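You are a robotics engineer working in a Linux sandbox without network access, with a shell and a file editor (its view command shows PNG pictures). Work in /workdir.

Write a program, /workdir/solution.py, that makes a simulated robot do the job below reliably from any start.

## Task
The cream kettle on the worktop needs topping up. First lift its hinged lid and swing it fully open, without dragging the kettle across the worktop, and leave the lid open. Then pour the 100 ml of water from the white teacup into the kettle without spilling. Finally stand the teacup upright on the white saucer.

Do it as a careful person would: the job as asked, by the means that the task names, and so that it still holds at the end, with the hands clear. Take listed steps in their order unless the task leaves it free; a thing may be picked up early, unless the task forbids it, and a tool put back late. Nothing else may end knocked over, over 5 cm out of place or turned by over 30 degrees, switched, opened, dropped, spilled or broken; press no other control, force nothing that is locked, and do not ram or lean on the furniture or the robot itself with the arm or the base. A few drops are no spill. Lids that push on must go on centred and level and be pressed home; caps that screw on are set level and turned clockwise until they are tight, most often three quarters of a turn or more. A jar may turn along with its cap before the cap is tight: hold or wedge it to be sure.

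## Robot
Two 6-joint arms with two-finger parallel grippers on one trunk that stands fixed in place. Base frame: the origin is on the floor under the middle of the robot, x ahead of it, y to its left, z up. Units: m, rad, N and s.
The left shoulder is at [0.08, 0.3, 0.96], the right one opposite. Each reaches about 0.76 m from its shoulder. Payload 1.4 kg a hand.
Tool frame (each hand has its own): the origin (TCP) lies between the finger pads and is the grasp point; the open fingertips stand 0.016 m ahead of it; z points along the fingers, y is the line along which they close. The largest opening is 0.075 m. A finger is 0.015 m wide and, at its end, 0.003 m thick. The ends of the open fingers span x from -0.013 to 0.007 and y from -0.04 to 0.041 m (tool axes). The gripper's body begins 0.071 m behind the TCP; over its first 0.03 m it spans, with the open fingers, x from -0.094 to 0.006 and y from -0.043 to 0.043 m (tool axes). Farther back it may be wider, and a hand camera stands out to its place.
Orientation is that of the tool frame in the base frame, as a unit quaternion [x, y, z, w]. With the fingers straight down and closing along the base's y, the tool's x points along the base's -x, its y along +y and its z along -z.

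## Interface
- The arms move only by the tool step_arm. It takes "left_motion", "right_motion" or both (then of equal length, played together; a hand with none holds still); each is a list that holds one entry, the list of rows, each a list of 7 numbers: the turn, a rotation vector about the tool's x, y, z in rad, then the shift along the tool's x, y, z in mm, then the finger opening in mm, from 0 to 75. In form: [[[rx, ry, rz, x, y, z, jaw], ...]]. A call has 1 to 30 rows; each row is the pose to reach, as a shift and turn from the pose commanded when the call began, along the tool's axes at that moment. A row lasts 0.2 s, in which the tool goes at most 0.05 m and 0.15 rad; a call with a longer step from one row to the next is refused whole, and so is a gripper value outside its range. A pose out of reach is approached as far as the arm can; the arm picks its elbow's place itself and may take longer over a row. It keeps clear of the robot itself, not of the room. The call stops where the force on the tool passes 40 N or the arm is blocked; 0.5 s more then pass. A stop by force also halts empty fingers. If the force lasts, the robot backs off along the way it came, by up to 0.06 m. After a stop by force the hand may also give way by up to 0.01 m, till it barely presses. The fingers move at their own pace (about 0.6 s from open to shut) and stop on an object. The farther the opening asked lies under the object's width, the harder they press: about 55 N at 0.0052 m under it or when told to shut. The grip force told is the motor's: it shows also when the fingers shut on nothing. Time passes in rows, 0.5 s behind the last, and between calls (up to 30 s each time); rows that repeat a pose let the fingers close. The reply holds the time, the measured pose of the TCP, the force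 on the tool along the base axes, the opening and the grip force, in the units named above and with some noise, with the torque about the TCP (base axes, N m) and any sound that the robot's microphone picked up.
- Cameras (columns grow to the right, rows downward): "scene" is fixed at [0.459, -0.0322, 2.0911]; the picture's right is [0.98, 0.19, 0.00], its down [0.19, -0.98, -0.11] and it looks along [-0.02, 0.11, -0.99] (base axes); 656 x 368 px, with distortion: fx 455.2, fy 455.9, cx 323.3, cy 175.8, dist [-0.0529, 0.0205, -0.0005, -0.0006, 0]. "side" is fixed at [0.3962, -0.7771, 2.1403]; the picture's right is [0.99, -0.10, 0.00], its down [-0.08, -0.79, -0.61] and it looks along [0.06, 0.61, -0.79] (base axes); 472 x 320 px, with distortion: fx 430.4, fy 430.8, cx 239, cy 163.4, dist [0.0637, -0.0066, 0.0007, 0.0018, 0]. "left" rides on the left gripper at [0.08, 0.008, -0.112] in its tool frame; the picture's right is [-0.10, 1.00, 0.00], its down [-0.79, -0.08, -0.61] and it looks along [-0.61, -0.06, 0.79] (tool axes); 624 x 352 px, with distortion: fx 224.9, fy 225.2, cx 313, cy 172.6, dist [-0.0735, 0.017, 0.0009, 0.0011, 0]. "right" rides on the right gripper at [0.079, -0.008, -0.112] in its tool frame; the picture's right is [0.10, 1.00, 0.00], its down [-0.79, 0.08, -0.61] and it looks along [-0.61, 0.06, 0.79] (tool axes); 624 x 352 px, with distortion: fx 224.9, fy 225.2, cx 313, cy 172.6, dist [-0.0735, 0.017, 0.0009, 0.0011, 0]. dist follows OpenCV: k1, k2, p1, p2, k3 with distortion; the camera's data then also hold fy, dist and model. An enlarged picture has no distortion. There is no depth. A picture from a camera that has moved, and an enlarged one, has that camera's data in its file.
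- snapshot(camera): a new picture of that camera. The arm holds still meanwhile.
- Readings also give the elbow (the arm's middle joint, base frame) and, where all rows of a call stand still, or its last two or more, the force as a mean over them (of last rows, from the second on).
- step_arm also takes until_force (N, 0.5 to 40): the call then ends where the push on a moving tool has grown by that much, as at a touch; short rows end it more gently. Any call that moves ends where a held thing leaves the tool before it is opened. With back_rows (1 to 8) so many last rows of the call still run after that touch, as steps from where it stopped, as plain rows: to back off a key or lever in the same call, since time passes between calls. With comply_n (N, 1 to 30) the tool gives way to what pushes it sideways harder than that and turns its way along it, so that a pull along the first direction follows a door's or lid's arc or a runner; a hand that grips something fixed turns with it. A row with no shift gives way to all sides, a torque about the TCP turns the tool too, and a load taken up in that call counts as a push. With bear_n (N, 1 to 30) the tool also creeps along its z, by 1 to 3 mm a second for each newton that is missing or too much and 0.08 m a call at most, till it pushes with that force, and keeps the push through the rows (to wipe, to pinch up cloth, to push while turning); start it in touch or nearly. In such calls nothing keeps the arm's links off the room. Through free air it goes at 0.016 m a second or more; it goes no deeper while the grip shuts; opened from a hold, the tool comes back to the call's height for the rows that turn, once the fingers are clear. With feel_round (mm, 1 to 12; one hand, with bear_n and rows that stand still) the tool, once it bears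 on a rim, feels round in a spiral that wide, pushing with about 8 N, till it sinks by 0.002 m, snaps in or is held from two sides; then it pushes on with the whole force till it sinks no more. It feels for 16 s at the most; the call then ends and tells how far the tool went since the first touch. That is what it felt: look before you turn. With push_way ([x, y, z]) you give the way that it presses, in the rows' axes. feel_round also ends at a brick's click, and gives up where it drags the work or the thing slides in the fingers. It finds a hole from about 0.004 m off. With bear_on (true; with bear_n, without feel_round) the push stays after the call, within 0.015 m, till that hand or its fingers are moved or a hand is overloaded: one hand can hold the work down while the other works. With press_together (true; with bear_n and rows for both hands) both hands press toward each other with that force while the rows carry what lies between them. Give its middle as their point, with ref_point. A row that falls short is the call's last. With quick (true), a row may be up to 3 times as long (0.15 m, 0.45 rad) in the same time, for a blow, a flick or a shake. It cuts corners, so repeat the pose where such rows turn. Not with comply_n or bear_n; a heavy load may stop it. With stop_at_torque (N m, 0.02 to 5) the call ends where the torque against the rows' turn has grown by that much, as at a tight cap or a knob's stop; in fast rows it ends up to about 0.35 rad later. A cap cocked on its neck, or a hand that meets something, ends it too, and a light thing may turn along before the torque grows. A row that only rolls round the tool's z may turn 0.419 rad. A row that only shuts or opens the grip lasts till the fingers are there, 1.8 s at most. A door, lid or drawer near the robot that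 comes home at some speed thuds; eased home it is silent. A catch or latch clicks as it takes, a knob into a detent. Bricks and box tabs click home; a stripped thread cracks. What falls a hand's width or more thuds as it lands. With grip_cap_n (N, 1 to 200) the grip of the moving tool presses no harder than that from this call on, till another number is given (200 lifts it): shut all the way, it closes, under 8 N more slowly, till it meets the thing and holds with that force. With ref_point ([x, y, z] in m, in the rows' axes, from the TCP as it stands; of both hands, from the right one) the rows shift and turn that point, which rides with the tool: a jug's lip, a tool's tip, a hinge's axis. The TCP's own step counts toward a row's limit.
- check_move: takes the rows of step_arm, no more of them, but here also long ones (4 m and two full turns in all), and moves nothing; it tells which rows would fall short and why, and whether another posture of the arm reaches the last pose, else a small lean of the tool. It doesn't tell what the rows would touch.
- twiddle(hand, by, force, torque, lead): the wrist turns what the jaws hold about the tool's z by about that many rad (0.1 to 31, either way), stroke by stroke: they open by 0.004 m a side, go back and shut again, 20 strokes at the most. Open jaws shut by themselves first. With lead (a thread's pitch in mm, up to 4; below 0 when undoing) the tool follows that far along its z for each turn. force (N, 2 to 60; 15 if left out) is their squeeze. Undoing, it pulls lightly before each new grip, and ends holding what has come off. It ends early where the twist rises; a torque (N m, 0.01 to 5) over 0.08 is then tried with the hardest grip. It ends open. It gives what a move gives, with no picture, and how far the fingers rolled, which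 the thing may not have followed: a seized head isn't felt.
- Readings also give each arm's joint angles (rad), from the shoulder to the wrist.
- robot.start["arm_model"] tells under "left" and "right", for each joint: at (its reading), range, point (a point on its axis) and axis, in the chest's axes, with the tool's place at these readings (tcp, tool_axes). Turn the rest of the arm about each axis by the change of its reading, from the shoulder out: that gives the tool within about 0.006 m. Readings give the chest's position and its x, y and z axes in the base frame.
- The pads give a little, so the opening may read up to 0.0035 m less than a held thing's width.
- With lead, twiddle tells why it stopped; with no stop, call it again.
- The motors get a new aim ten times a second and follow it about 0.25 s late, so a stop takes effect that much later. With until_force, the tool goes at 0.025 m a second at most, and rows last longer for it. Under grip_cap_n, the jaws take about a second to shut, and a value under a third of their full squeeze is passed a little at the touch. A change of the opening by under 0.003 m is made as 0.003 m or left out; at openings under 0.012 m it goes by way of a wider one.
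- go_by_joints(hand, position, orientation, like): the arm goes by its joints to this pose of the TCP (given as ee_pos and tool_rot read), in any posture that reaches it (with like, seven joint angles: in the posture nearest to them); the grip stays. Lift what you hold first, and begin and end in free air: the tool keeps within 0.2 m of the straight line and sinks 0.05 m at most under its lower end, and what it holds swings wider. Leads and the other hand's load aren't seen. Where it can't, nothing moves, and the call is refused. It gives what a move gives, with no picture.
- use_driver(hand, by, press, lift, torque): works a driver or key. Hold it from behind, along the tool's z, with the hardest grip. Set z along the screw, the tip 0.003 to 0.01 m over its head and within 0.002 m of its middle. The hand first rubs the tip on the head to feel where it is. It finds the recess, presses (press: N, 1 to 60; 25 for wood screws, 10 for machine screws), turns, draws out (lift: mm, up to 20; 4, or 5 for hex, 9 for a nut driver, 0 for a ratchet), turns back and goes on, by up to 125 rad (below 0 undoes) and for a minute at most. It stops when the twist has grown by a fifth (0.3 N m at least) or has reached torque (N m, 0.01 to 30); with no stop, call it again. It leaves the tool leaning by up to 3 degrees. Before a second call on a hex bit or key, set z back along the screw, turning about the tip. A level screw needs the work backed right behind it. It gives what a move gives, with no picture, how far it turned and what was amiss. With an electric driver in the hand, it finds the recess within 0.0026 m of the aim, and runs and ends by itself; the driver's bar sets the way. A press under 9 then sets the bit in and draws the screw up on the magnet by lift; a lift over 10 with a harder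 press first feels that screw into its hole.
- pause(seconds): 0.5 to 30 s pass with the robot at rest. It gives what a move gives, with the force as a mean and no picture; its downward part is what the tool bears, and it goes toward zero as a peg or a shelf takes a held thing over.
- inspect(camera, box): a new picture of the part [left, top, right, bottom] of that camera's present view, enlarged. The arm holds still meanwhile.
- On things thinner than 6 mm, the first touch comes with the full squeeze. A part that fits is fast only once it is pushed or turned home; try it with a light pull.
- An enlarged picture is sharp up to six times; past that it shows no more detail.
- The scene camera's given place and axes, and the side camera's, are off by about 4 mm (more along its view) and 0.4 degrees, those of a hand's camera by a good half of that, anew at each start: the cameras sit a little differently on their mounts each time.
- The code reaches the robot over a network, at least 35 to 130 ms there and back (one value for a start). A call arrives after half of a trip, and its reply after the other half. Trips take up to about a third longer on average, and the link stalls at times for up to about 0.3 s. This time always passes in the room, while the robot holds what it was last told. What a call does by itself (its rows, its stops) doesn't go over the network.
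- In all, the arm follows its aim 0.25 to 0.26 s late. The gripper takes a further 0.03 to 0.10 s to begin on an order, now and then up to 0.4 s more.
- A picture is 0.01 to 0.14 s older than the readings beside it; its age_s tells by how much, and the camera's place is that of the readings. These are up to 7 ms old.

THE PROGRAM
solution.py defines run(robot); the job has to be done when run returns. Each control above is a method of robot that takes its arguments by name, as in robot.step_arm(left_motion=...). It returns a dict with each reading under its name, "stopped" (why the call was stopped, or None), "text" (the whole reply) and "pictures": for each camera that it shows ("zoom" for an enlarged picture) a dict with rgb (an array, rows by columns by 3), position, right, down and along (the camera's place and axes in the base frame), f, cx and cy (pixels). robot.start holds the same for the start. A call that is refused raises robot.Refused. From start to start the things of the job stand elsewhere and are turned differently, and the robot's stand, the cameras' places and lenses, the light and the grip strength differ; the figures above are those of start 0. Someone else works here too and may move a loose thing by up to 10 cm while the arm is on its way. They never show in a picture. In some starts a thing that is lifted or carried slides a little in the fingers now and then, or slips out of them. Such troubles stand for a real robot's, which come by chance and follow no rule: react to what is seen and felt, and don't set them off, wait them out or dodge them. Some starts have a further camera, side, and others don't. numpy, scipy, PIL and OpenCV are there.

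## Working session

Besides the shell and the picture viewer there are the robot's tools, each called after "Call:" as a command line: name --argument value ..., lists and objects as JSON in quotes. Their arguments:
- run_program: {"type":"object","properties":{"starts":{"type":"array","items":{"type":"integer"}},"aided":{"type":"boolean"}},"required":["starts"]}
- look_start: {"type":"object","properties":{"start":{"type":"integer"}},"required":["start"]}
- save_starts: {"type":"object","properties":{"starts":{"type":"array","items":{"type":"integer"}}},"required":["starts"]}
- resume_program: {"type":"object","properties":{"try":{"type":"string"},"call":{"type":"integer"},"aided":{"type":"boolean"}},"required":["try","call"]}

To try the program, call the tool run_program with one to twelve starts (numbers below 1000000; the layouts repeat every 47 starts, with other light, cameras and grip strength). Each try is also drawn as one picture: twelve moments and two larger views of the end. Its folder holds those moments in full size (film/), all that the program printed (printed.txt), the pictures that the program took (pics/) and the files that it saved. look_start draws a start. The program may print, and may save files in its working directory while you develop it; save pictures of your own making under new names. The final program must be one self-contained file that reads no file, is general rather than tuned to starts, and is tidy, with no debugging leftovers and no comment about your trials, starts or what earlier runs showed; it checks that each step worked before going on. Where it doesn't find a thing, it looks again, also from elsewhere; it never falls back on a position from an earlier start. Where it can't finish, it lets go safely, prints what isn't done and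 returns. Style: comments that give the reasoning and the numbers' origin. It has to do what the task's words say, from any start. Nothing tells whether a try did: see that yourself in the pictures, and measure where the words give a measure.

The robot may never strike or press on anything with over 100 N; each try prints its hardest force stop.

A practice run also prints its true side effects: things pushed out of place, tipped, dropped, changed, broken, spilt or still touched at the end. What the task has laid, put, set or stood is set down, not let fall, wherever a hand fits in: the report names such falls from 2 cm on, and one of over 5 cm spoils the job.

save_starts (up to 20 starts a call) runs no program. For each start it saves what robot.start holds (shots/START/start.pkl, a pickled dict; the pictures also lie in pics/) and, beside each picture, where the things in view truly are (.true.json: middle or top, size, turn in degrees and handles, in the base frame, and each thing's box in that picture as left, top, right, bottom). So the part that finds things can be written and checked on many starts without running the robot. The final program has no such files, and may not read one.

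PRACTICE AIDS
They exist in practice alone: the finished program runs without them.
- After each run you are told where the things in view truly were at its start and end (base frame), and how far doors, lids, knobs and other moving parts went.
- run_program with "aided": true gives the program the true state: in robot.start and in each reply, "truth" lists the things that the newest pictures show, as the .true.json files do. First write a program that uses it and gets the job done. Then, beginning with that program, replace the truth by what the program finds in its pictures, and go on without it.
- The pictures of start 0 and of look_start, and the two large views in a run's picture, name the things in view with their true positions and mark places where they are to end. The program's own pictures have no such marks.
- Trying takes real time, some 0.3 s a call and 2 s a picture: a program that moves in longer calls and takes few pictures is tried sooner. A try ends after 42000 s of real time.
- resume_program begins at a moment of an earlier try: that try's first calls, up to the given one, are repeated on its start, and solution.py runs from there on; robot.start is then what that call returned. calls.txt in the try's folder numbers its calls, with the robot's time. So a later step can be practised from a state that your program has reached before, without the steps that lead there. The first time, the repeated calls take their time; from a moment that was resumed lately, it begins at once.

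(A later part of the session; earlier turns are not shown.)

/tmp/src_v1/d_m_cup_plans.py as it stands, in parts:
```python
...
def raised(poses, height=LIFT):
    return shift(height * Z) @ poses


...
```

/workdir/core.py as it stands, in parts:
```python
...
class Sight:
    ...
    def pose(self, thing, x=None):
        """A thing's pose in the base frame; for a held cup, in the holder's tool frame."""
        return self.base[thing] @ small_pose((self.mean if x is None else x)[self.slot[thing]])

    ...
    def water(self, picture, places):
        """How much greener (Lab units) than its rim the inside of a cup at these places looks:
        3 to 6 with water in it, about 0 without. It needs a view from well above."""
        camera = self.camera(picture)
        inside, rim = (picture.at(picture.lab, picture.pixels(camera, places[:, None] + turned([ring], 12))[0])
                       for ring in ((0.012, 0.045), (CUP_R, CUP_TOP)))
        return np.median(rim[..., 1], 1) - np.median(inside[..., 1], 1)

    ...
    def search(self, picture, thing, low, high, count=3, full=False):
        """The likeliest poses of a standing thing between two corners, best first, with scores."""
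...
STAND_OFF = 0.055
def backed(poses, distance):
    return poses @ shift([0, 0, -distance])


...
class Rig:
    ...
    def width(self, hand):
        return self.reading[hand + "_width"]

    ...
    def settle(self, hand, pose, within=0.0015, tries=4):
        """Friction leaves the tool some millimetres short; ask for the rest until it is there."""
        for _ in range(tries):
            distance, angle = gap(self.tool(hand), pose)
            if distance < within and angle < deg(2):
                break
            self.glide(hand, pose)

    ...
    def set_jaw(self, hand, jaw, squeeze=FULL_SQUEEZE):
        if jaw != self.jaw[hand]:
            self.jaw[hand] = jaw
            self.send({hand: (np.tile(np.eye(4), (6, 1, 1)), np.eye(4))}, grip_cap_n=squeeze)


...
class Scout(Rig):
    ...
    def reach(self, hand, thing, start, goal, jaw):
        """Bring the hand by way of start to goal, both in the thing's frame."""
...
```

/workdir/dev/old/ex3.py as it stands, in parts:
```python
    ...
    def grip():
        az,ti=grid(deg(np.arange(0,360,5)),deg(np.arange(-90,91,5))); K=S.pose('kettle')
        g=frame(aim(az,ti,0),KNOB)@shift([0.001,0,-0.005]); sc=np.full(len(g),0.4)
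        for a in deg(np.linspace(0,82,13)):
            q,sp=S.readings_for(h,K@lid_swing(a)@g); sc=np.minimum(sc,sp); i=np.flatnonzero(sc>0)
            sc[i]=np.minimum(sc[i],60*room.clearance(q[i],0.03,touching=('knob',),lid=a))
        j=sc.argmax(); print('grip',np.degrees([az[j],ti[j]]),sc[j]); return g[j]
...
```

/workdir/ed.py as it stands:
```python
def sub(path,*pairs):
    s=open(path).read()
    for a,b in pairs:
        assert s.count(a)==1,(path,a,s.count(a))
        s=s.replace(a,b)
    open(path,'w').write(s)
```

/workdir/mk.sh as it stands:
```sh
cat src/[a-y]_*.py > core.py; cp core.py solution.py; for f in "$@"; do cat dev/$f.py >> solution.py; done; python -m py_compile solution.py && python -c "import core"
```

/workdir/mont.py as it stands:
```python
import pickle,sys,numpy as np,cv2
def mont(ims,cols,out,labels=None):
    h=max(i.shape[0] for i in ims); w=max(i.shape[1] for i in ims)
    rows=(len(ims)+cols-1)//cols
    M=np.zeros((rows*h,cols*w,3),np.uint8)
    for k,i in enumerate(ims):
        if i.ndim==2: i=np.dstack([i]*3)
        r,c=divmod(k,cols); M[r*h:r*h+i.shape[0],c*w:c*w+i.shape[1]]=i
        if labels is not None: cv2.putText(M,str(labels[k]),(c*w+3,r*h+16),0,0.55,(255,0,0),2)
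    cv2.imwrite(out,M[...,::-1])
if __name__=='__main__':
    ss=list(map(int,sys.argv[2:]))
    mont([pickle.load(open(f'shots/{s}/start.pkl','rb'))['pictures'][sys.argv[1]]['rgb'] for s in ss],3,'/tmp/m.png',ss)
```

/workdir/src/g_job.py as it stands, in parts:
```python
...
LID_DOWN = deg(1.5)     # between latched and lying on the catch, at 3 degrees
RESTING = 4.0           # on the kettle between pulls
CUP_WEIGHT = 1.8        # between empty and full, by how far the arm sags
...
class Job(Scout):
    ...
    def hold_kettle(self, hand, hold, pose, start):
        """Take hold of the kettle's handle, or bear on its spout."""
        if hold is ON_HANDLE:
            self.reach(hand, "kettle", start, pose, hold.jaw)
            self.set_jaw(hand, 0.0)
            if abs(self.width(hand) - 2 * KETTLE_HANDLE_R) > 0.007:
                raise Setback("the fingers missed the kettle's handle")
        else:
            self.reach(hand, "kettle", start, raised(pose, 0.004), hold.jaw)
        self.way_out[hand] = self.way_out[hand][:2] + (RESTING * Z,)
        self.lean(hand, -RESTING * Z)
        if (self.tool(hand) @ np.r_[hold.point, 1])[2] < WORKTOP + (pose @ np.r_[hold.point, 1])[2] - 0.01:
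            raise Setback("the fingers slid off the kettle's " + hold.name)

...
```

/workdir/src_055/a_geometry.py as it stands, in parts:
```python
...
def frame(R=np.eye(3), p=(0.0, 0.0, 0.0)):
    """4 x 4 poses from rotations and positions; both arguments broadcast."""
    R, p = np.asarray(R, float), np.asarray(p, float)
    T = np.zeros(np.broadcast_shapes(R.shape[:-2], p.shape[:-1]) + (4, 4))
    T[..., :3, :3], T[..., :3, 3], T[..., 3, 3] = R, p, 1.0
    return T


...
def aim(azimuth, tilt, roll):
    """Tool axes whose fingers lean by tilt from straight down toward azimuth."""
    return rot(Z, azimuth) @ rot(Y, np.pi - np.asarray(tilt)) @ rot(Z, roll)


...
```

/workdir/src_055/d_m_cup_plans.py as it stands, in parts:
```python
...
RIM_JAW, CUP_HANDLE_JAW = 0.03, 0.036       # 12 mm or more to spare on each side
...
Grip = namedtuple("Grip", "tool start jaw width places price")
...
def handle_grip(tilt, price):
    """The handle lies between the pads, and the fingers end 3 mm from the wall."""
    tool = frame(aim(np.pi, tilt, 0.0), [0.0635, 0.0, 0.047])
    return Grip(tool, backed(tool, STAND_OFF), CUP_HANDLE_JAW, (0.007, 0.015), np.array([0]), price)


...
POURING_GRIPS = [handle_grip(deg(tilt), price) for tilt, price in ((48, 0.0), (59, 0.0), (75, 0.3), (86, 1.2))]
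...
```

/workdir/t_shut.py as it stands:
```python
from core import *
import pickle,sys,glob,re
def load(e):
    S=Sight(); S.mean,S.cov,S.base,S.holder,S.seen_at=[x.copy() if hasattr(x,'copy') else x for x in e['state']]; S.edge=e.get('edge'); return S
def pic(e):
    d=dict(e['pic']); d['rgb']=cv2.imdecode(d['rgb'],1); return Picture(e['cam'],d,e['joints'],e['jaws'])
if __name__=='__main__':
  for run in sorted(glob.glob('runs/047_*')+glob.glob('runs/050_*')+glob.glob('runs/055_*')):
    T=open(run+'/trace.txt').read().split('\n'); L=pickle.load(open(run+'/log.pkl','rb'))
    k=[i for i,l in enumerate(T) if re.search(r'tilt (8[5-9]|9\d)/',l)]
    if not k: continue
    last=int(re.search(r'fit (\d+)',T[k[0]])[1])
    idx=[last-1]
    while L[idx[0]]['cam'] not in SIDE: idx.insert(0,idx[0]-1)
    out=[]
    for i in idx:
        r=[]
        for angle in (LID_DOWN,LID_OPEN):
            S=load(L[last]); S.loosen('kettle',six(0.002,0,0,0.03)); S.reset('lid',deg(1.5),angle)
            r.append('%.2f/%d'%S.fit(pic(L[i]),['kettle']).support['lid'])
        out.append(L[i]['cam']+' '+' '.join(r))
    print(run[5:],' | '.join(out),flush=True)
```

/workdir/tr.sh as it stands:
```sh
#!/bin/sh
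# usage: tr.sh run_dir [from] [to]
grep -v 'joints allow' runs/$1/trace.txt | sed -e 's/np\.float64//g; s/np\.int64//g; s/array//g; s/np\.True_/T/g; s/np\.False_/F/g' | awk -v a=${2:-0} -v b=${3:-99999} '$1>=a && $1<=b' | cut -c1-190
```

```bash
cd /workdir && cat ed.py && python - <<'E'
from ed import sub
sub('src/g_job.py',
("RESTING = 4.0           # on the kettle between pulls","RESTING = 3.0           # on the kettle between pulls"),
("""            self.reach(hand, "kettle", start, raised(pose, 0.004), hold.jaw)""",
"""            self.reach(hand, "kettle", start, raised(pose, 0.009), hold.jaw)"""),
("""        self.set_jaw(hand, 0.0)
        if not self.grip.width[0] < self.width(hand) < self.grip.width[1]:
""","""        self.set_jaw(hand, 0.0)
        if self.width(hand) > self.grip.width[1] and self.grip in POURING_GRIPS:
            # The handle flares toward the wall, so the fingers went too deep.
            self.set_jaw(hand, self.grip.jaw)
            self.settle(hand, backed(self.tool(hand), 0.004))
            self.set_jaw(hand, 0.0)
        if not self.grip.width[0] < self.width(hand) < self.grip.width[1]:
"""))
sub('src/d_m_cup_plans.py',
('''the fingers end 3 mm from the wall."""
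    tool = frame(aim(np.pi, tilt, 0.0), [0.0635, 0.0, 0.047])
    return Grip(tool, backed(tool, STAND_OFF), CUP_HANDLE_JAW, (0.007, 0.015), np.array([0]), price)''',
'''the fingers end 4 mm from the wall."""
    tool = frame(aim(np.pi, tilt, 0.0), [0.065, 0.0, 0.047])
    return Grip(tool, backed(tool, STAND_OFF), CUP_HANDLE_JAW, (0.007, 0.013), np.array([0]), price)'''))
sub('src/g_job.py',("self.grip in POURING_GRIPS:","kind < len(POURING_GRIPS):"))
E
cat src/a_geometry.py | sed -n 1,200p; ls runs | tail -30; cat dev/spy.py dev/trace.py
```

```text
def sub(path,*pairs):
    s=open(path).read()
    for a,b in pairs:
        assert s.count(a)==1,(path,a,s.count(a))
        s=s.replace(a,b)
    open(path,'w').write(s)
"""Top up the kettle from the teacup, then stand the teacup on the saucer.

The joint readings put the hands several degrees from where they really are, so one estimate
(class Sight) holds the places of the things together with the errors of joints and cameras, and
every picture improves it. The reach is short for this job, so each grip is chosen by trying many
against the arm's kinematics and a model of the room. Units: m, rad, N, in the base frame.
"""
from collections import namedtuple

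import cv2
import numpy as np
from scipy.sparse.csgraph import dijkstra
from scipy.spatial.distance import cdist
from scipy.spatial.transform import Rotation

X, Y, Z = np.eye(3)
deg = np.radians


# ---------------------------------------------------------------------------- geometry

def unit(v):
    v = np.asarray(v, float)
    return v / np.maximum(np.linalg.norm(v, axis=-1, keepdims=True), 1e-12)


def rot(axis, angle):
    """Rotation matrices about unit axes; both arguments broadcast."""
    axis, angle = np.asarray(axis, float), np.asarray(angle, float)[..., None, None]
    k = np.cross(np.eye(3), axis[..., None, :])
    return np.eye(3) + np.sin(angle) * k + (1 - np.cos(angle)) * (k @ k)


def from_vector(v):
    return rot(unit(v), np.linalg.norm(v, axis=-1))


def to_vector(R):
    return Rotation.from_matrix(R).as_rotvec()


def frame(R=np.eye(3), p=(0.0, 0.0, 0.0)):
    """4 x 4 poses from rotations and positions; both arguments broadcast."""
    R, p = np.asarray(R, float), np.asarray(p, float)
    T = np.zeros(np.broadcast_shapes(R.shape[:-2], p.shape[:-1]) + (4, 4))
    T[..., :3, :3], T[..., :3, 3], T[..., 3, 3] = R, p, 1.0
    return T


def shift(v):
    return frame(p=v)


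def inverse(T):
    R = np.swapaxes(T[..., :3, :3], -1, -2)
    return frame(R, -(R @ T[..., :3, 3:])[..., 0])


def carry(T, points):
    """Points (n, 3) taken through poses (..., 4, 4)."""
    return points @ np.swapaxes(T[..., :3, :3], -1, -2) + T[..., None, :3, 3]


def small_pose(six):
    return frame(from_vector(six[3:]), six[:3])


def heading(angle):
    angle = np.asarray(angle, float)
    return np.stack([np.cos(angle), np.sin(angle), np.zeros_like(angle)], -1)


def aim(azimuth, tilt, roll):
    """Tool axes whose fingers lean by tilt from straight down toward azimuth."""
    return rot(Z, azimuth) @ rot(Y, np.pi - np.asarray(tilt)) @ rot(Z, roll)


def grid(*axes):
    return [a.ravel() for a in np.meshgrid(*axes, indexing="ij")]


# ---------------------------------------------------------------------------- the arms
# Lengths, the forearm's bend and the joint ranges are those of robot.start["arm_model"], without
# its third joint, which doesn't move. The right arm is the left one mirrored.

SIDE = {"left": 1.0, "right": -1.0}
ARM_FOOT = np.array([0.06, 0.3, 0.96])
SHOULDER_OUT, UPPER_ARM, FOREARM, WRIST_LINK, FOREARM_BEND = 0.02, 0.264, 0.2522, 0.0741, 0.2402
WRIST_TO_TCP = np.array([0.044, 0.0, 0.1663])
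CAMERA_STALK = np.array([[0.0, 0.0, -0.12], [0.087, 0.0, -0.12]])    # its ends, in the tool frame
JOINT_LOW = np.array([-2.583, -1.536, 0.035, -1.536, 0.035, -2.059])
JOINT_HIGH = np.array([3.019, 2.059, 3.054, 1.536, 3.107, 2.059])
LEAST_ELBOW = 0.25      # a straighter elbow gains under 4 mm of reach and tracks badly
JAW_OPEN, PINCH = 0.075, 0.008      # the latter about what the jaws stand at with the cup


def forward(hand, q):
    """Tool pose, the points shoulder / elbow / first and second wrist joint, and the latter's axis."""
    q, s = np.asarray(q, float), SIDE[hand]
    swing = rot(Z, -s * q[..., 0])
    out = swing[..., 0]

    def link(length, pitch):
        return length * (np.sin(pitch)[..., None] * out + np.cos(pitch)[..., None] * Z)

    pitch = q[..., 1] + q[..., 2] + q[..., 3]
    shoulder = ARM_FOOT * [1, s, 1] + SHOULDER_OUT * out
    elbow = shoulder + link(UPPER_ARM, q[..., 1])
    wrist1 = elbow + link(FOREARM, q[..., 1] + q[..., 2] - FOREARM_BEND)
    wrist2 = wrist1 + link(WRIST_LINK, pitch)
    R = swing @ rot(Y, pitch) @ rot(X, -s * (q[..., 4] - np.pi / 2)) @ rot(Z, -s * q[..., 5])
    return (frame(R, wrist2 + R @ WRIST_TO_TCP), np.stack([shoulder, elbow, wrist1, wrist2], -2),
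            link(1.0, pitch - np.pi / 2))


def solve(hand, T):
    """Joint angles for tool poses (elbow up), and how far (rad) they keep from the arm's limits."""
    s, R = SIDE[hand], T[..., :3, :3]
    wrist = T[..., :3, 3] - R @ WRIST_TO_TCP - ARM_FOOT * [1, s, 1]
    azimuth = np.arctan2(wrist[..., 1], wrist[..., 0])
    M = rot(Z, -azimuth) @ R
    pitch = (np.arctan2(M[..., 0, 2], M[..., 2, 2]) + 0.8) % (2 * np.pi) - 0.8
    out = np.hypot(wrist[..., 0], wrist[..., 1]) - SHOULDER_OUT - WRIST_LINK * np.sin(pitch)
    up = wrist[..., 2] - WRIST_LINK * np.cos(pitch)
    cosine = (out ** 2 + up ** 2 - UPPER_ARM ** 2 - FOREARM ** 2) / (2 * UPPER_ARM * FOREARM)
    bend = np.arccos(np.clip(cosine, -1, 1))
    lift = np.arctan2(out, up) - np.arctan2(FOREARM * np.sin(bend), UPPER_ARM + FOREARM * np.cos(bend))
    elbow = bend + FOREARM_BEND
    q = np.stack([-s * azimuth, lift, elbow, pitch - lift - elbow,
                  np.pi / 2 + s * np.arcsin(np.clip(M[..., 1, 2], -1, 1)),
                  -s * np.arctan2(M[..., 1, 0], M[..., 1, 1])], -1)
    room = np.minimum(q - JOINT_LOW, JOINT_HIGH - q).min(-1)
    return q, np.minimum(room, bend - LEAST_ELBOW - np.maximum(cosine - 1, 0))


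# ---------------------------------------------------------------------------- the things
# Sizes were measured in enlarged pictures, to about 1 mm. Each thing's own frame stands on its
# axis at its foot, with x toward its handle.

WORKTOP = 0.91
KETTLE_FOOT_R, KETTLE_FOOT, KETTLE_TOP_R, KETTLE_TOP = 0.078, 0.0134, 0.059, 0.196
KETTLE_HANDLE = np.array([[0.063, 0, 0.177], [0.096, 0, 0.180], [0.113, 0, 0.173], [0.121, 0, 0.159],
                          [0.127, 0, 0.072], [0.1235, 0, 0.0575], [0.112, 0, 0.046], [0.081, 0, 0.036]])
KETTLE_HANDLE_R = 0.0113
SPOUT_TIP = np.array([-0.082, 0.0, 0.197])
SWITCH_YAW = deg(-60)
SWITCH = 0.1125 * heading(SWITCH_YAW) + 0.021 * Z
HINGE = np.array([0.058, 0.0, 0.199])
LID_R, LID_FRONT = 0.059, -0.042        # the lid is round, but cut straight at the spout
LID_PROFILE = [(0.058, 0.1965), (LID_R, 0.201), (0.052, 0.2027), (0.04, 0.2047), (0.022, 0.2063), (0.0, 0.207)]
PLUG_R, PLUG_ENDS, LID_UNDERSIDE = 0.052, (-0.039, 0.045), 0.194     # what sits in the kettle's mouth
LID_OPEN = deg(82)
KNOB, KNOB_R, KNOB_HALF = np.array([-0.015, 0.0, 0.221]), 0.0117, 0.0043
CUP_R, CUP_TOP, CUP_WALL = 0.0427, 0.062, 0.003
CUP_PROFILE = [(0.022, 0.0), (0.0277, 0.010), (0.0344, 0.019), (0.0392, 0.029), (0.0412, 0.043), (CUP_R, CUP_TOP)]
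CUP_HANDLE = np.array([[0.044, 0, 0.053], [0.055, 0, 0.055], [0.064, 0, 0.046], [0.063, 0, 0.034],
                       [0.054, 0, 0.026], [0.035, 0, 0.018]])
CUP_HANDLE_R, CUP_HANDLE_HALF_WIDTH = 0.0035, 0.0056
SAUCER_R, SAUCER_TOP, WELL_R, WELL_FLOOR = 0.0747, 0.0185, 0.032, 0.009


def standing(x, y, yaw=0.0):
    return frame(rot(Z, yaw), [x, y, WORKTOP])


def lid_swing(angle):
    """Pose of the lid in the kettle's frame (identity when shut)."""
    return shift(HINGE) @ frame(rot(Y, angle)) @ shift(-HINGE)


def turned(profile, n=48, centre=(0.0, 0.0, 0.0)):
    """Points of a solid of revolution with these (radius, height) pairs."""
    ring = heading(np.arange(n) * 2 * np.pi / n)
    return np.concatenate([r * ring + z * Z for r, z in profile]) + centre


def rod(a, b, radii):
    ball = turned([(np.cos(e), np.sin(e)) for e in deg([-90, -60, -30, 0, 30, 60, 90])], 12) * radii
    return np.concatenate([a + ball, b + ball])


def block(xs, ys, zs):
    return np.stack(grid(xs, ys, zs), -1)
055_start37
055_start40
055_start43
055_start9
056_start21
057_start21
058_start21
059_start21
060_start17
060_start21
060_start28
060_start37
060_start40
060_start8
061_start28
062_start28
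063_start28
064_start28
065_start28
066_start105
066_start108
066_start110
066_start114
066_start116
066_start117
066_start119
066_start120
066_start121
066_start125
067_start108
SPY=True


import pickle,time
np.set_printoptions(precision=3,suppress=True,linewidth=170)
LOG=[]; TR=open('trace.txt','w'); CALLS=[0]; DEPTH=[0]
def say(*a): print('%3d'%CALLS[0],' '*DEPTH[0],*a,file=TR,flush=True)
STATES={}; JOB=[None]; LASTS=[None]
def keep_state():
    j=JOB[0]
    if j is None: return
    S=j.sight; d={k:v for k,v in j.__dict__.items() if k not in('robot','reading','sight','grip')}
    d['edge']=S.edge; d['grip']=j.grip and [i for i,g in enumerate(CUP_GRIPS) if g is j.grip][0]
    b=pickle.dumps((d,(S.mean,S.cov,S.base,S.holder,S.seen_at)))
    if b!=LASTS[0]: STATES[CALLS[0]]=LASTS[0]=b
_init=Job.__init__
def _i(self,robot): _init(self,robot); JOB[0]=self
Job.__init__=_i
class Counting:
    def __init__(s,r): s.r=r; s.start=r.start; s.Refused=r.Refused
    def __getattr__(s,n):
        def f(**k):
            keep_state(); out=getattr(s.r,n)(**k); CALLS[0]+=1; s.last=out
            ex=[l for l in out['text'].split('\n') if l and not l.startswith(('left_','right_','chest','stopped: None','time','taken')) and 'joints allow' not in l] if n in('step_arm','pause') else []
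            if ex: say('   !',ex)
            return out
        return f
_wrap=Rig.wrap
def _w(self,camera,data):
    P=_wrap(self,camera,data); P.idx=-1
    if not any(data is d for d in self.robot.start['pictures'].values()):
        P.idx=len(LOG); S=self.sight
        d=dict(data); d['rgb']=cv2.imencode('.png',np.asarray(data['rgb'],np.uint8))[1]
        LOG.append(dict(cam=camera,pic=d,tag='',edge=S.edge,truth=self.robot.last.get('truth'),joints=P.joints,jaws=P.jaws,state=(S.mean.copy(),S.cov.astype(np.float64),dict(S.base),S.holder,dict(S.seen_at))))
        P.truth=LOG[-1]['truth']
    return P
Rig.wrap=_w
_fit=Sight.fit
def _f(self,P,things):
    r=_fit(self,P,things); ex=''
    T={t['name']:t for t in getattr(P,'truth',None) or []}
    if 'kettle lid' in T and 'kettle' in things: ex+=' LID %.1f/%s %s'%(np.degrees(r[0][self.slot['lid']][0]),T['kettle lid']['now'],T['kettle lid']['pivot'])
    if 'teacup' in T and 'cup' in things:
        C=self.frames(P.joints,r[0])['cup']; ex+=' CUP err %s tilt %.0f/%s'%(np.round(1000*((C@[.013,0,.031,1])[:3]-T['teacup']['centre'])),np.degrees(np.arccos(min(C[2,2],1))),T['teacup']['tilt'])
    say('fit',P.idx,P.camera,' '.join('%s %.2f/%d'%(k,*v) for k,v in r[2].items() if v[1])+' z%.1f'%r[3]+ex); return r
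Sight.fit=_f
def traced(cls,name,after=None):
    f=getattr(cls,name)
    def g(self,*a,**k):
        say(name,*[x for x in a if isinstance(x,str)]); DEPTH[0]+=1
        try:
            r=f(self,*a,**k)
            if after: say('=',after(self,r,*a))
            return r
        except Exception as e: say('RAISED',repr(e)); raise
        finally: DEPTH[0]-=1
    setattr(cls,name,g)
def _p(T): return '%s %.0f'%(T[:3,3],np.degrees(np.arctan2(T[1,0],T[0,0])))
traced(Scout,'find',lambda s,r,t:_p(s.sight.pose(t)))
traced(Scout,'reach',lambda s,r,h,t,a,g,j:np.round(1000*(inverse(s.sight.pose(t))@s.tool(h)-g)[:3,3],1))
traced(Job,'hold_kettle',lambda s,r,h,hold,*a:((inverse(s.sight.pose('kettle'))@s.tool(h)@np.r_[hold.point,1])[:3],s.width(h)))
traced(Job,'take_cup',lambda s,r,p:(p.picks[0],s.width(s.sight.holder),s.sight.mean[s.sight.slot['cup']]))
traced(Job,'put_cup',lambda s,r,p:_p(s.cup()))
traced(Job,'shows_lid_open',lambda s,r,p:r); traced(Job,'work_catch')
traced(Job,'swing',lambda s,r,*a:'%.1f'%np.degrees(s.sight.lid))
def _ka(self, hand):
    knob = (inverse(self.sight.pose('kettle')) @ self.tool(hand) @ np.r_[KNOB_IN_HAND, 1])[:3]
    return np.diff([np.arctan2(p[2], -p[0]) for p in (KNOB - HINGE, knob - HINGE)])[0]
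Job.knob_angle=_ka
for n in ('survey','open_lid','unlatch','push_lid','pour','tip_cup','serve','lower_and_release','clear_hands','give_up'): traced(Job,n)
_ck=Job.check_knob
def _c(s,h):
    K=inverse(s.sight.pose('kettle')); ex=''
    if 'truth' in s.robot.start and SPY: s.robot.snapshot(camera='scene'); T={t['name']:t for t in s.robot.last['truth']}; l,k=T.get('kettle lid',{}),T.get('kettle',{}); ex='TRUE lid %s piv %s tilt %s yaw %s'%(l.get('now'),l.get('pivot'),k.get('tilt'),k.get('yaw'))
    say('knob w%.0f'%(1000*s.width(h)),'a%.1f'%np.degrees(s.knob_angle(h)),*[np.round(1000*(K@s.tool(x))[:3,3]).astype(int) for x in (h,other(h))],'roll %.0f'%np.degrees(np.arcsin(s.tool(h)[2,1])),ex)
    _ck(s,h)
Job.check_knob=_c
_lean=Rig.lean
def _l(s,h,f,*at): a=s.tool(h); _lean(s,h,f,*at); say('lean',h,f,np.round(1000*(s.tool(h)-a)[:3,3],1))
Rig.lean=_l
_glide=Rig.glide; GL=[]
def _g(s,h,p,*a,**k): _glide(s,h,p,*a,**k); GL.append(np.round(1000*(s.tool(h)-p)[:3,3]).astype(int).tolist())
Rig.glide=_g
_settle=Rig.settle
def _s(s,*a,**k):
    GL.clear(); _settle(s,*a,**k)
    if len(GL)>3: say('settle',*GL)
Rig.settle=_s
_pu=plan_unlatching; _ps=plan_swing
def plan_unlatching(*a):
    p=_pu(*a); say('plan',p and (p[0],np.round(p[1]*[57.3,57.3,1]),p[2].name,p[3][:3,2])); return p
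def plan_swing(*a):
    p=_ps(*a); say('plan',p and (p[0],p[1]*[57.3,57.3,1],'%.0f'%np.degrees(p[2]),p[3])); return p
_hm=Sight.handle_marks
def _h(s,P,t):
    mm=_hm(s,P,t); m=mm[0]; i=m.argmax(); far=np.abs((t-t[i]+np.pi)%(2*np.pi)-np.pi)>0.35
    say('marks',P.idx,P.camera,'now %.0f best %.0f at %.0f other %.0f'%(m[[-1,0,1]].max(),m[i],np.degrees(t[i]),m[far].max()),'len',mm[1][[0,i]]); return mm
Sight.handle_marks=_h
SPY=False
_run=run
def run(robot):
    try: (experiment if 'experiment' in globals() else _run)(Counting(robot))
    except Setback as e: print('SETBACK',e)
    finally: pickle.dump(LOG,open('log.pkl','wb')); pickle.dump(STATES,open('states.pkl','wb'))
```

```bash
cd /workdir && sh mk.sh trace spy && cat > t_water.py <<'E'
from t_shut import *
for run in sorted(glob.glob('runs/060_*')+glob.glob('runs/066_*')+glob.glob('runs/055_*')):
    try: T=open(run+'/trace.txt').read().split('\n'); L=pickle.load(open(run+'/log.pkl','rb'))
    except Exception as e: continue
    k=[i for i,l in enumerate(T) if re.search(r'tilt (8[5-9]|9\d)/',l)]
    if not k: continue
    last=int(re.search(r'fit (\d+)',T[k[0]])[1])
    idx=sorted({int(m[1]) for l in T if (m:=re.search(r'fit (\d+) (scene|side) cup',l))})
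    out={'scene':[[],[]],'side':[[],[]]}
    for i in idx:
        if i+1>=len(L): S=load(L[i])
        else: S=load(L[i+1])
        if 'cup' not in S.base or S.holder: continue
        P=pic(L[i]); out[P.camera][i>last].append('%.1f'%S.water(P,S.pose('cup')[None,:3,3])[0])
    print(run[5:],last,' | '.join(c+' full '+' '.join(v[0])+' empty '+' '.join(v[1]) for c,v in out.items()),flush=True)
E
timeout 500 python t_water.py
```

```text
055_start12 79 scene full 4.6 4.6 4.3 empty 0.9 | side full 4.2 4.1 4.1 empty 1.6
055_start17 66 scene full 3.4 3.4 empty -0.3 0.3 | side full 1.7 1.7 empty -2.1 -1.4
055_start19 79 scene full 2.4 2.8 2.8 empty 0.2 | side full 3.4 3.4 3.3 empty 1.8
055_start21 90 scene full 3.7 3.3 3.4 empty 0.4 | side full 4.5 4.5 4.9 empty 0.9
055_start37 124 scene full 4.0 3.8 3.8 empty 0.5 0.7 | side full 4.3 4.0 3.9 empty 0.9 1.2
055_start43 93 scene full 3.0 3.1 2.9 2.7 empty 0.2 | side full 4.2 4.5 4.4 4.2 empty 2.7
055_start9 79 scene full 4.8 4.7 4.2 empty 1.0 | side full 4.7 4.0 3.5 empty 0.9
060_start17 65 scene full 3.5 3.6 empty 0.0 0.1 | side full 1.3 1.8 empty -1.7 -1.4
060_start21 81 scene full 3.5 3.4 3.7 empty 0.1 | side full 4.5 4.4 4.8 empty 0.7
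060_start28 100 scene full 3.8 4.0 4.1 empty 0.1 | side full 3.4 2.9 3.5 empty 0.4
060_start37 83 scene full 4.0 4.1 4.2 empty 0.6 0.4 | side full 4.2 4.6 4.1 empty 0.5 0.7
060_start40 89 scene full 5.1 4.8 5.6 empty 1.7 | side full 4.9 4.9 5.0 empty 1.9
060_start8 82 scene full 4.0 3.7 4.1 empty 0.6 | side full 3.9 3.7 4.2 empty 1.1
066_start105 80 scene full 4.5 4.5 4.4 empty 1.6 | side full 2.8 2.8 2.9 empty 0.9
066_start108 128 scene full 3.0 3.2 3.0 3.5 3.5 3.1 3.2 2.8 3.2 empty 0.1 | side full 2.9 3.1 2.8 2.8 3.0 2.6 2.9 3.0 3.0 empty 0.0
066_start110 80 scene full 3.6 3.4 3.4 empty 0.8 0.7 | side full 5.7 5.6 4.7 empty 0.1 1.6
066_start114 120 scene full 4.5 4.6 4.3 empty 0.5 | side full 5.0 4.6 5.1 empty 0.7
066_start116 81 scene full 4.6 4.8 4.9 empty 0.7 | side full 1.9 2.0 1.6 empty 0.9
066_start117 65 scene full 3.7 3.8 empty -0.0 | side full 4.3 4.5 empty 1.2
066_start119 64 scene full 3.6 3.3 empty 0.4 0.1 | side full 3.8 0.9 empty 0.3 0.3
066_start120 80 scene full 3.7 4.1 4.1 empty 1.0 | side full 4.1 4.3 4.5 empty 0.7
066_start121 76 scene full 4.4 3.9 empty 0.3 | side full 4.5 4.2 empty 0.2
066_start125 81 scene full 3.6 3.6 3.9 empty 0.7 | side full 4.8 5.2 3.8 empty 1.4
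```

```bash
cd /workdir && ./tr.sh 066_start110 | grep -n -A22 tip_cup | cut -c1-170 | tail -40; cat show.py | head -40
```

```text
181:182   tip_cup
182-184    fit 69 left cup 0.58/336 handle 0.59/88 z0.7 CUP err [-3. -2.  1.] tilt 4/2
183-184    fit 69 left cup 0.59/340 handle 0.68/88 z0.8 CUP err [-4. -3.  1.] tilt 5/2
184-184    fit 69 left cup 0.58/344 handle 0.57/92 z0.4 CUP err [-4. -3.  1.] tilt 5/2
185-184    fit 69 left kettle 0.89/224 cup 0.59/340 lid 0.87/60 handle 0.57/92 z0.8 LID 81.8/82.0 [0.555, -0.056, 1.109] CUP err [-4. -3. -0.] tilt 4/2
186-186    fit 70 left cup 0.75/348 handle 0.62/96 z1.0 CUP err [-5. -0.  2.] tilt 13/12
187-186    fit 70 left cup 0.75/348 handle 0.67/96 z1.0 CUP err [-5.  0.  2.] tilt 13/12
188-186    fit 70 left cup 0.73/356 handle 0.64/100 z0.9 CUP err [-5.  0.  2.] tilt 13/12
189-186    fit 70 left kettle 0.62/526 cup 0.76/348 lid 0.77/332 handle 0.70/92 z1.4 LID 81.9/82.0 [0.555, -0.056, 1.109] CUP err [-5.  1.  0.] tilt 13/12
190-188    fit 71 left cup 0.61/368 handle 0.67/120 z0.8 CUP err [-6. -1.  1.] tilt 17/16
191-188    fit 71 left cup 0.67/344 handle 0.68/100 z0.6 CUP err [-5. -2.  2.] tilt 18/16
192-188    fit 71 left cup 0.68/364 handle 0.63/120 z0.6 CUP err [-5. -2.  2.] tilt 17/16
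193-189    fit 72 scene kettle 0.94/1000 lid 1.00/216 z0.7 LID 81.9/82.0 [0.555, -0.056, 1.109]
194-189    fit 72 scene kettle 0.94/1000 lid 1.00/216 z0.7 LID 81.9/82.0 [0.555, -0.056, 1.109]
195-190    fit 73 side kettle 0.83/1004 lid 0.59/128 z0.7 LID 82.0/82.0 [0.555, -0.056, 1.109]
196-190    fit 73 side kettle 0.83/1012 lid 0.60/132 z0.7 LID 82.0/82.0 [0.555, -0.056, 1.109]
197-190    fit 71 left kettle 0.59/520 saucer 0.00/76 cup 0.68/352 lid 0.48/252 handle 0.72/100 z1.5 LID 82.0/82.0 [0.555, -0.056, 1.109] CUP err [-5. -1. -0.] tilt 17/16
198-190    fit 71 left kettle 0.60/515 cup 0.67/352 lid 0.48/251 handle 0.72/100 z1.5 LID 82.0/82.0 [0.555, -0.056, 1.109] CUP err [-5. -1. -0.] tilt 17/16
199-192    fit 74 left cup 0.67/344 handle 0.61/92 z0.8 CUP err [-5. -0.  0.] tilt 16/16
200-192    fit 74 left cup 0.67/348 handle 0.58/96 z0.7 CUP err [-6. -0.  0.] tilt 16/16
201-192    fit 74 left cup 0.68/348 handle 0.67/96 z0.6 CUP err [-6.  0.  0.] tilt 16/16
202-193    fit 75 scene kettle 0.91/1020 lid 1.00/216 z0.4 LID 82.0/82.0 [0.555, -0.056, 1.109]
203-193    fit 75 scene kettle 0.91/1016 lid 1.00/216 z0.4 LID 82.0/82.0 [0.555, -0.056, 1.109]
"""show.py RUN i j k ... [-raw|-nofit] [-s2] [-t=kettle] : pictures of the log with the outline as fitted from the logged state."""
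import sys,pickle,cv2,numpy as np
import core as S
from mont import mont
def load(run): return pickle.load(open(f'runs/{run}/log.pkl','rb'))
def restore(e):
    s=S.Sight(); m,c,b,h,sa=e['state']; s.mean,s.cov,s.base,s.holder,s.seen_at=m.copy(),c.copy(),dict(b),h,dict(sa)
    s.edge=e.get('edge',0.376); d=dict(e['pic']); d['rgb']=cv2.imdecode(d['rgb'],1)
    return s,S.Picture(e['cam'],d,e['joints'],e['jaws']),d['rgb']
def draw(s,P,rgb,things=None,fit=True,scale=1):
    things=things or list(s.base)
    im=cv2.resize(rgb,None,fx=scale,fy=scale,interpolation=cv2.INTER_CUBIC)
    x=s.mean
    if fit: x,_,sup,_=s.fit(P,things); print({k:(round(float(a),2),int(b)) for k,(a,b) in sup.items() if b},'lid %.1f'%np.degrees(x[s.slot['lid']][0]))
    fr=s.frames(P.joints,x); cam=s.camera(P,x)
    o=S.Outline(P,cam,fr,[p for t in things for p in s.parts(t)],s.screens(P))
    if len(o.local):
        uv=P.pixels(cam,o.points(fr))[0]
        ok=np.max([P.edge(uv+k*o.normal,o.normal,o.tone,.8) for k in(-1,0,1)],0)>1.5
        for u,g in zip(uv,ok): cv2.circle(im,tuple(np.round((u+.5)*scale-.5).astype(int).tolist()),1,(0,200,0) if g else (255,0,0),-1)
        if '-crop' in sys.argv:
            a=np.maximum((uv.min(0)-15)*scale,0).astype(int); b=((uv.max(0)+15)*scale).astype(int); im=im[a[1]:b[1],a[0]:b[0]]
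    return im
if __name__=='__main__':
    ims=[];tags=[]; opt={a[1]:a[2:].lstrip('=') for a in sys.argv if a.startswith('-')}
    for a in sys.argv[1:]:
        if a.startswith('-'): continue
        if '_' in a: L=load(a); continue
        s,P,rgb=restore(L[int(a)]); tags.append(a)
        ims.append(rgb if '-raw' in sys.argv else draw(s,P,rgb,opt['t'].split(',') if 't' in opt else None,fit='-nofit' not in sys.argv,scale=int(opt.get('s',1))))
    mont(ims,int(opt.get('w',2 if len(ims)<=6 else 3)),'/tmp/m.png',tags)
```

```bash
cd /workdir && python show.py 066_start110 77 78 79 80 81 82 83 84 85 -raw -w3
```

```text
(no output)
```

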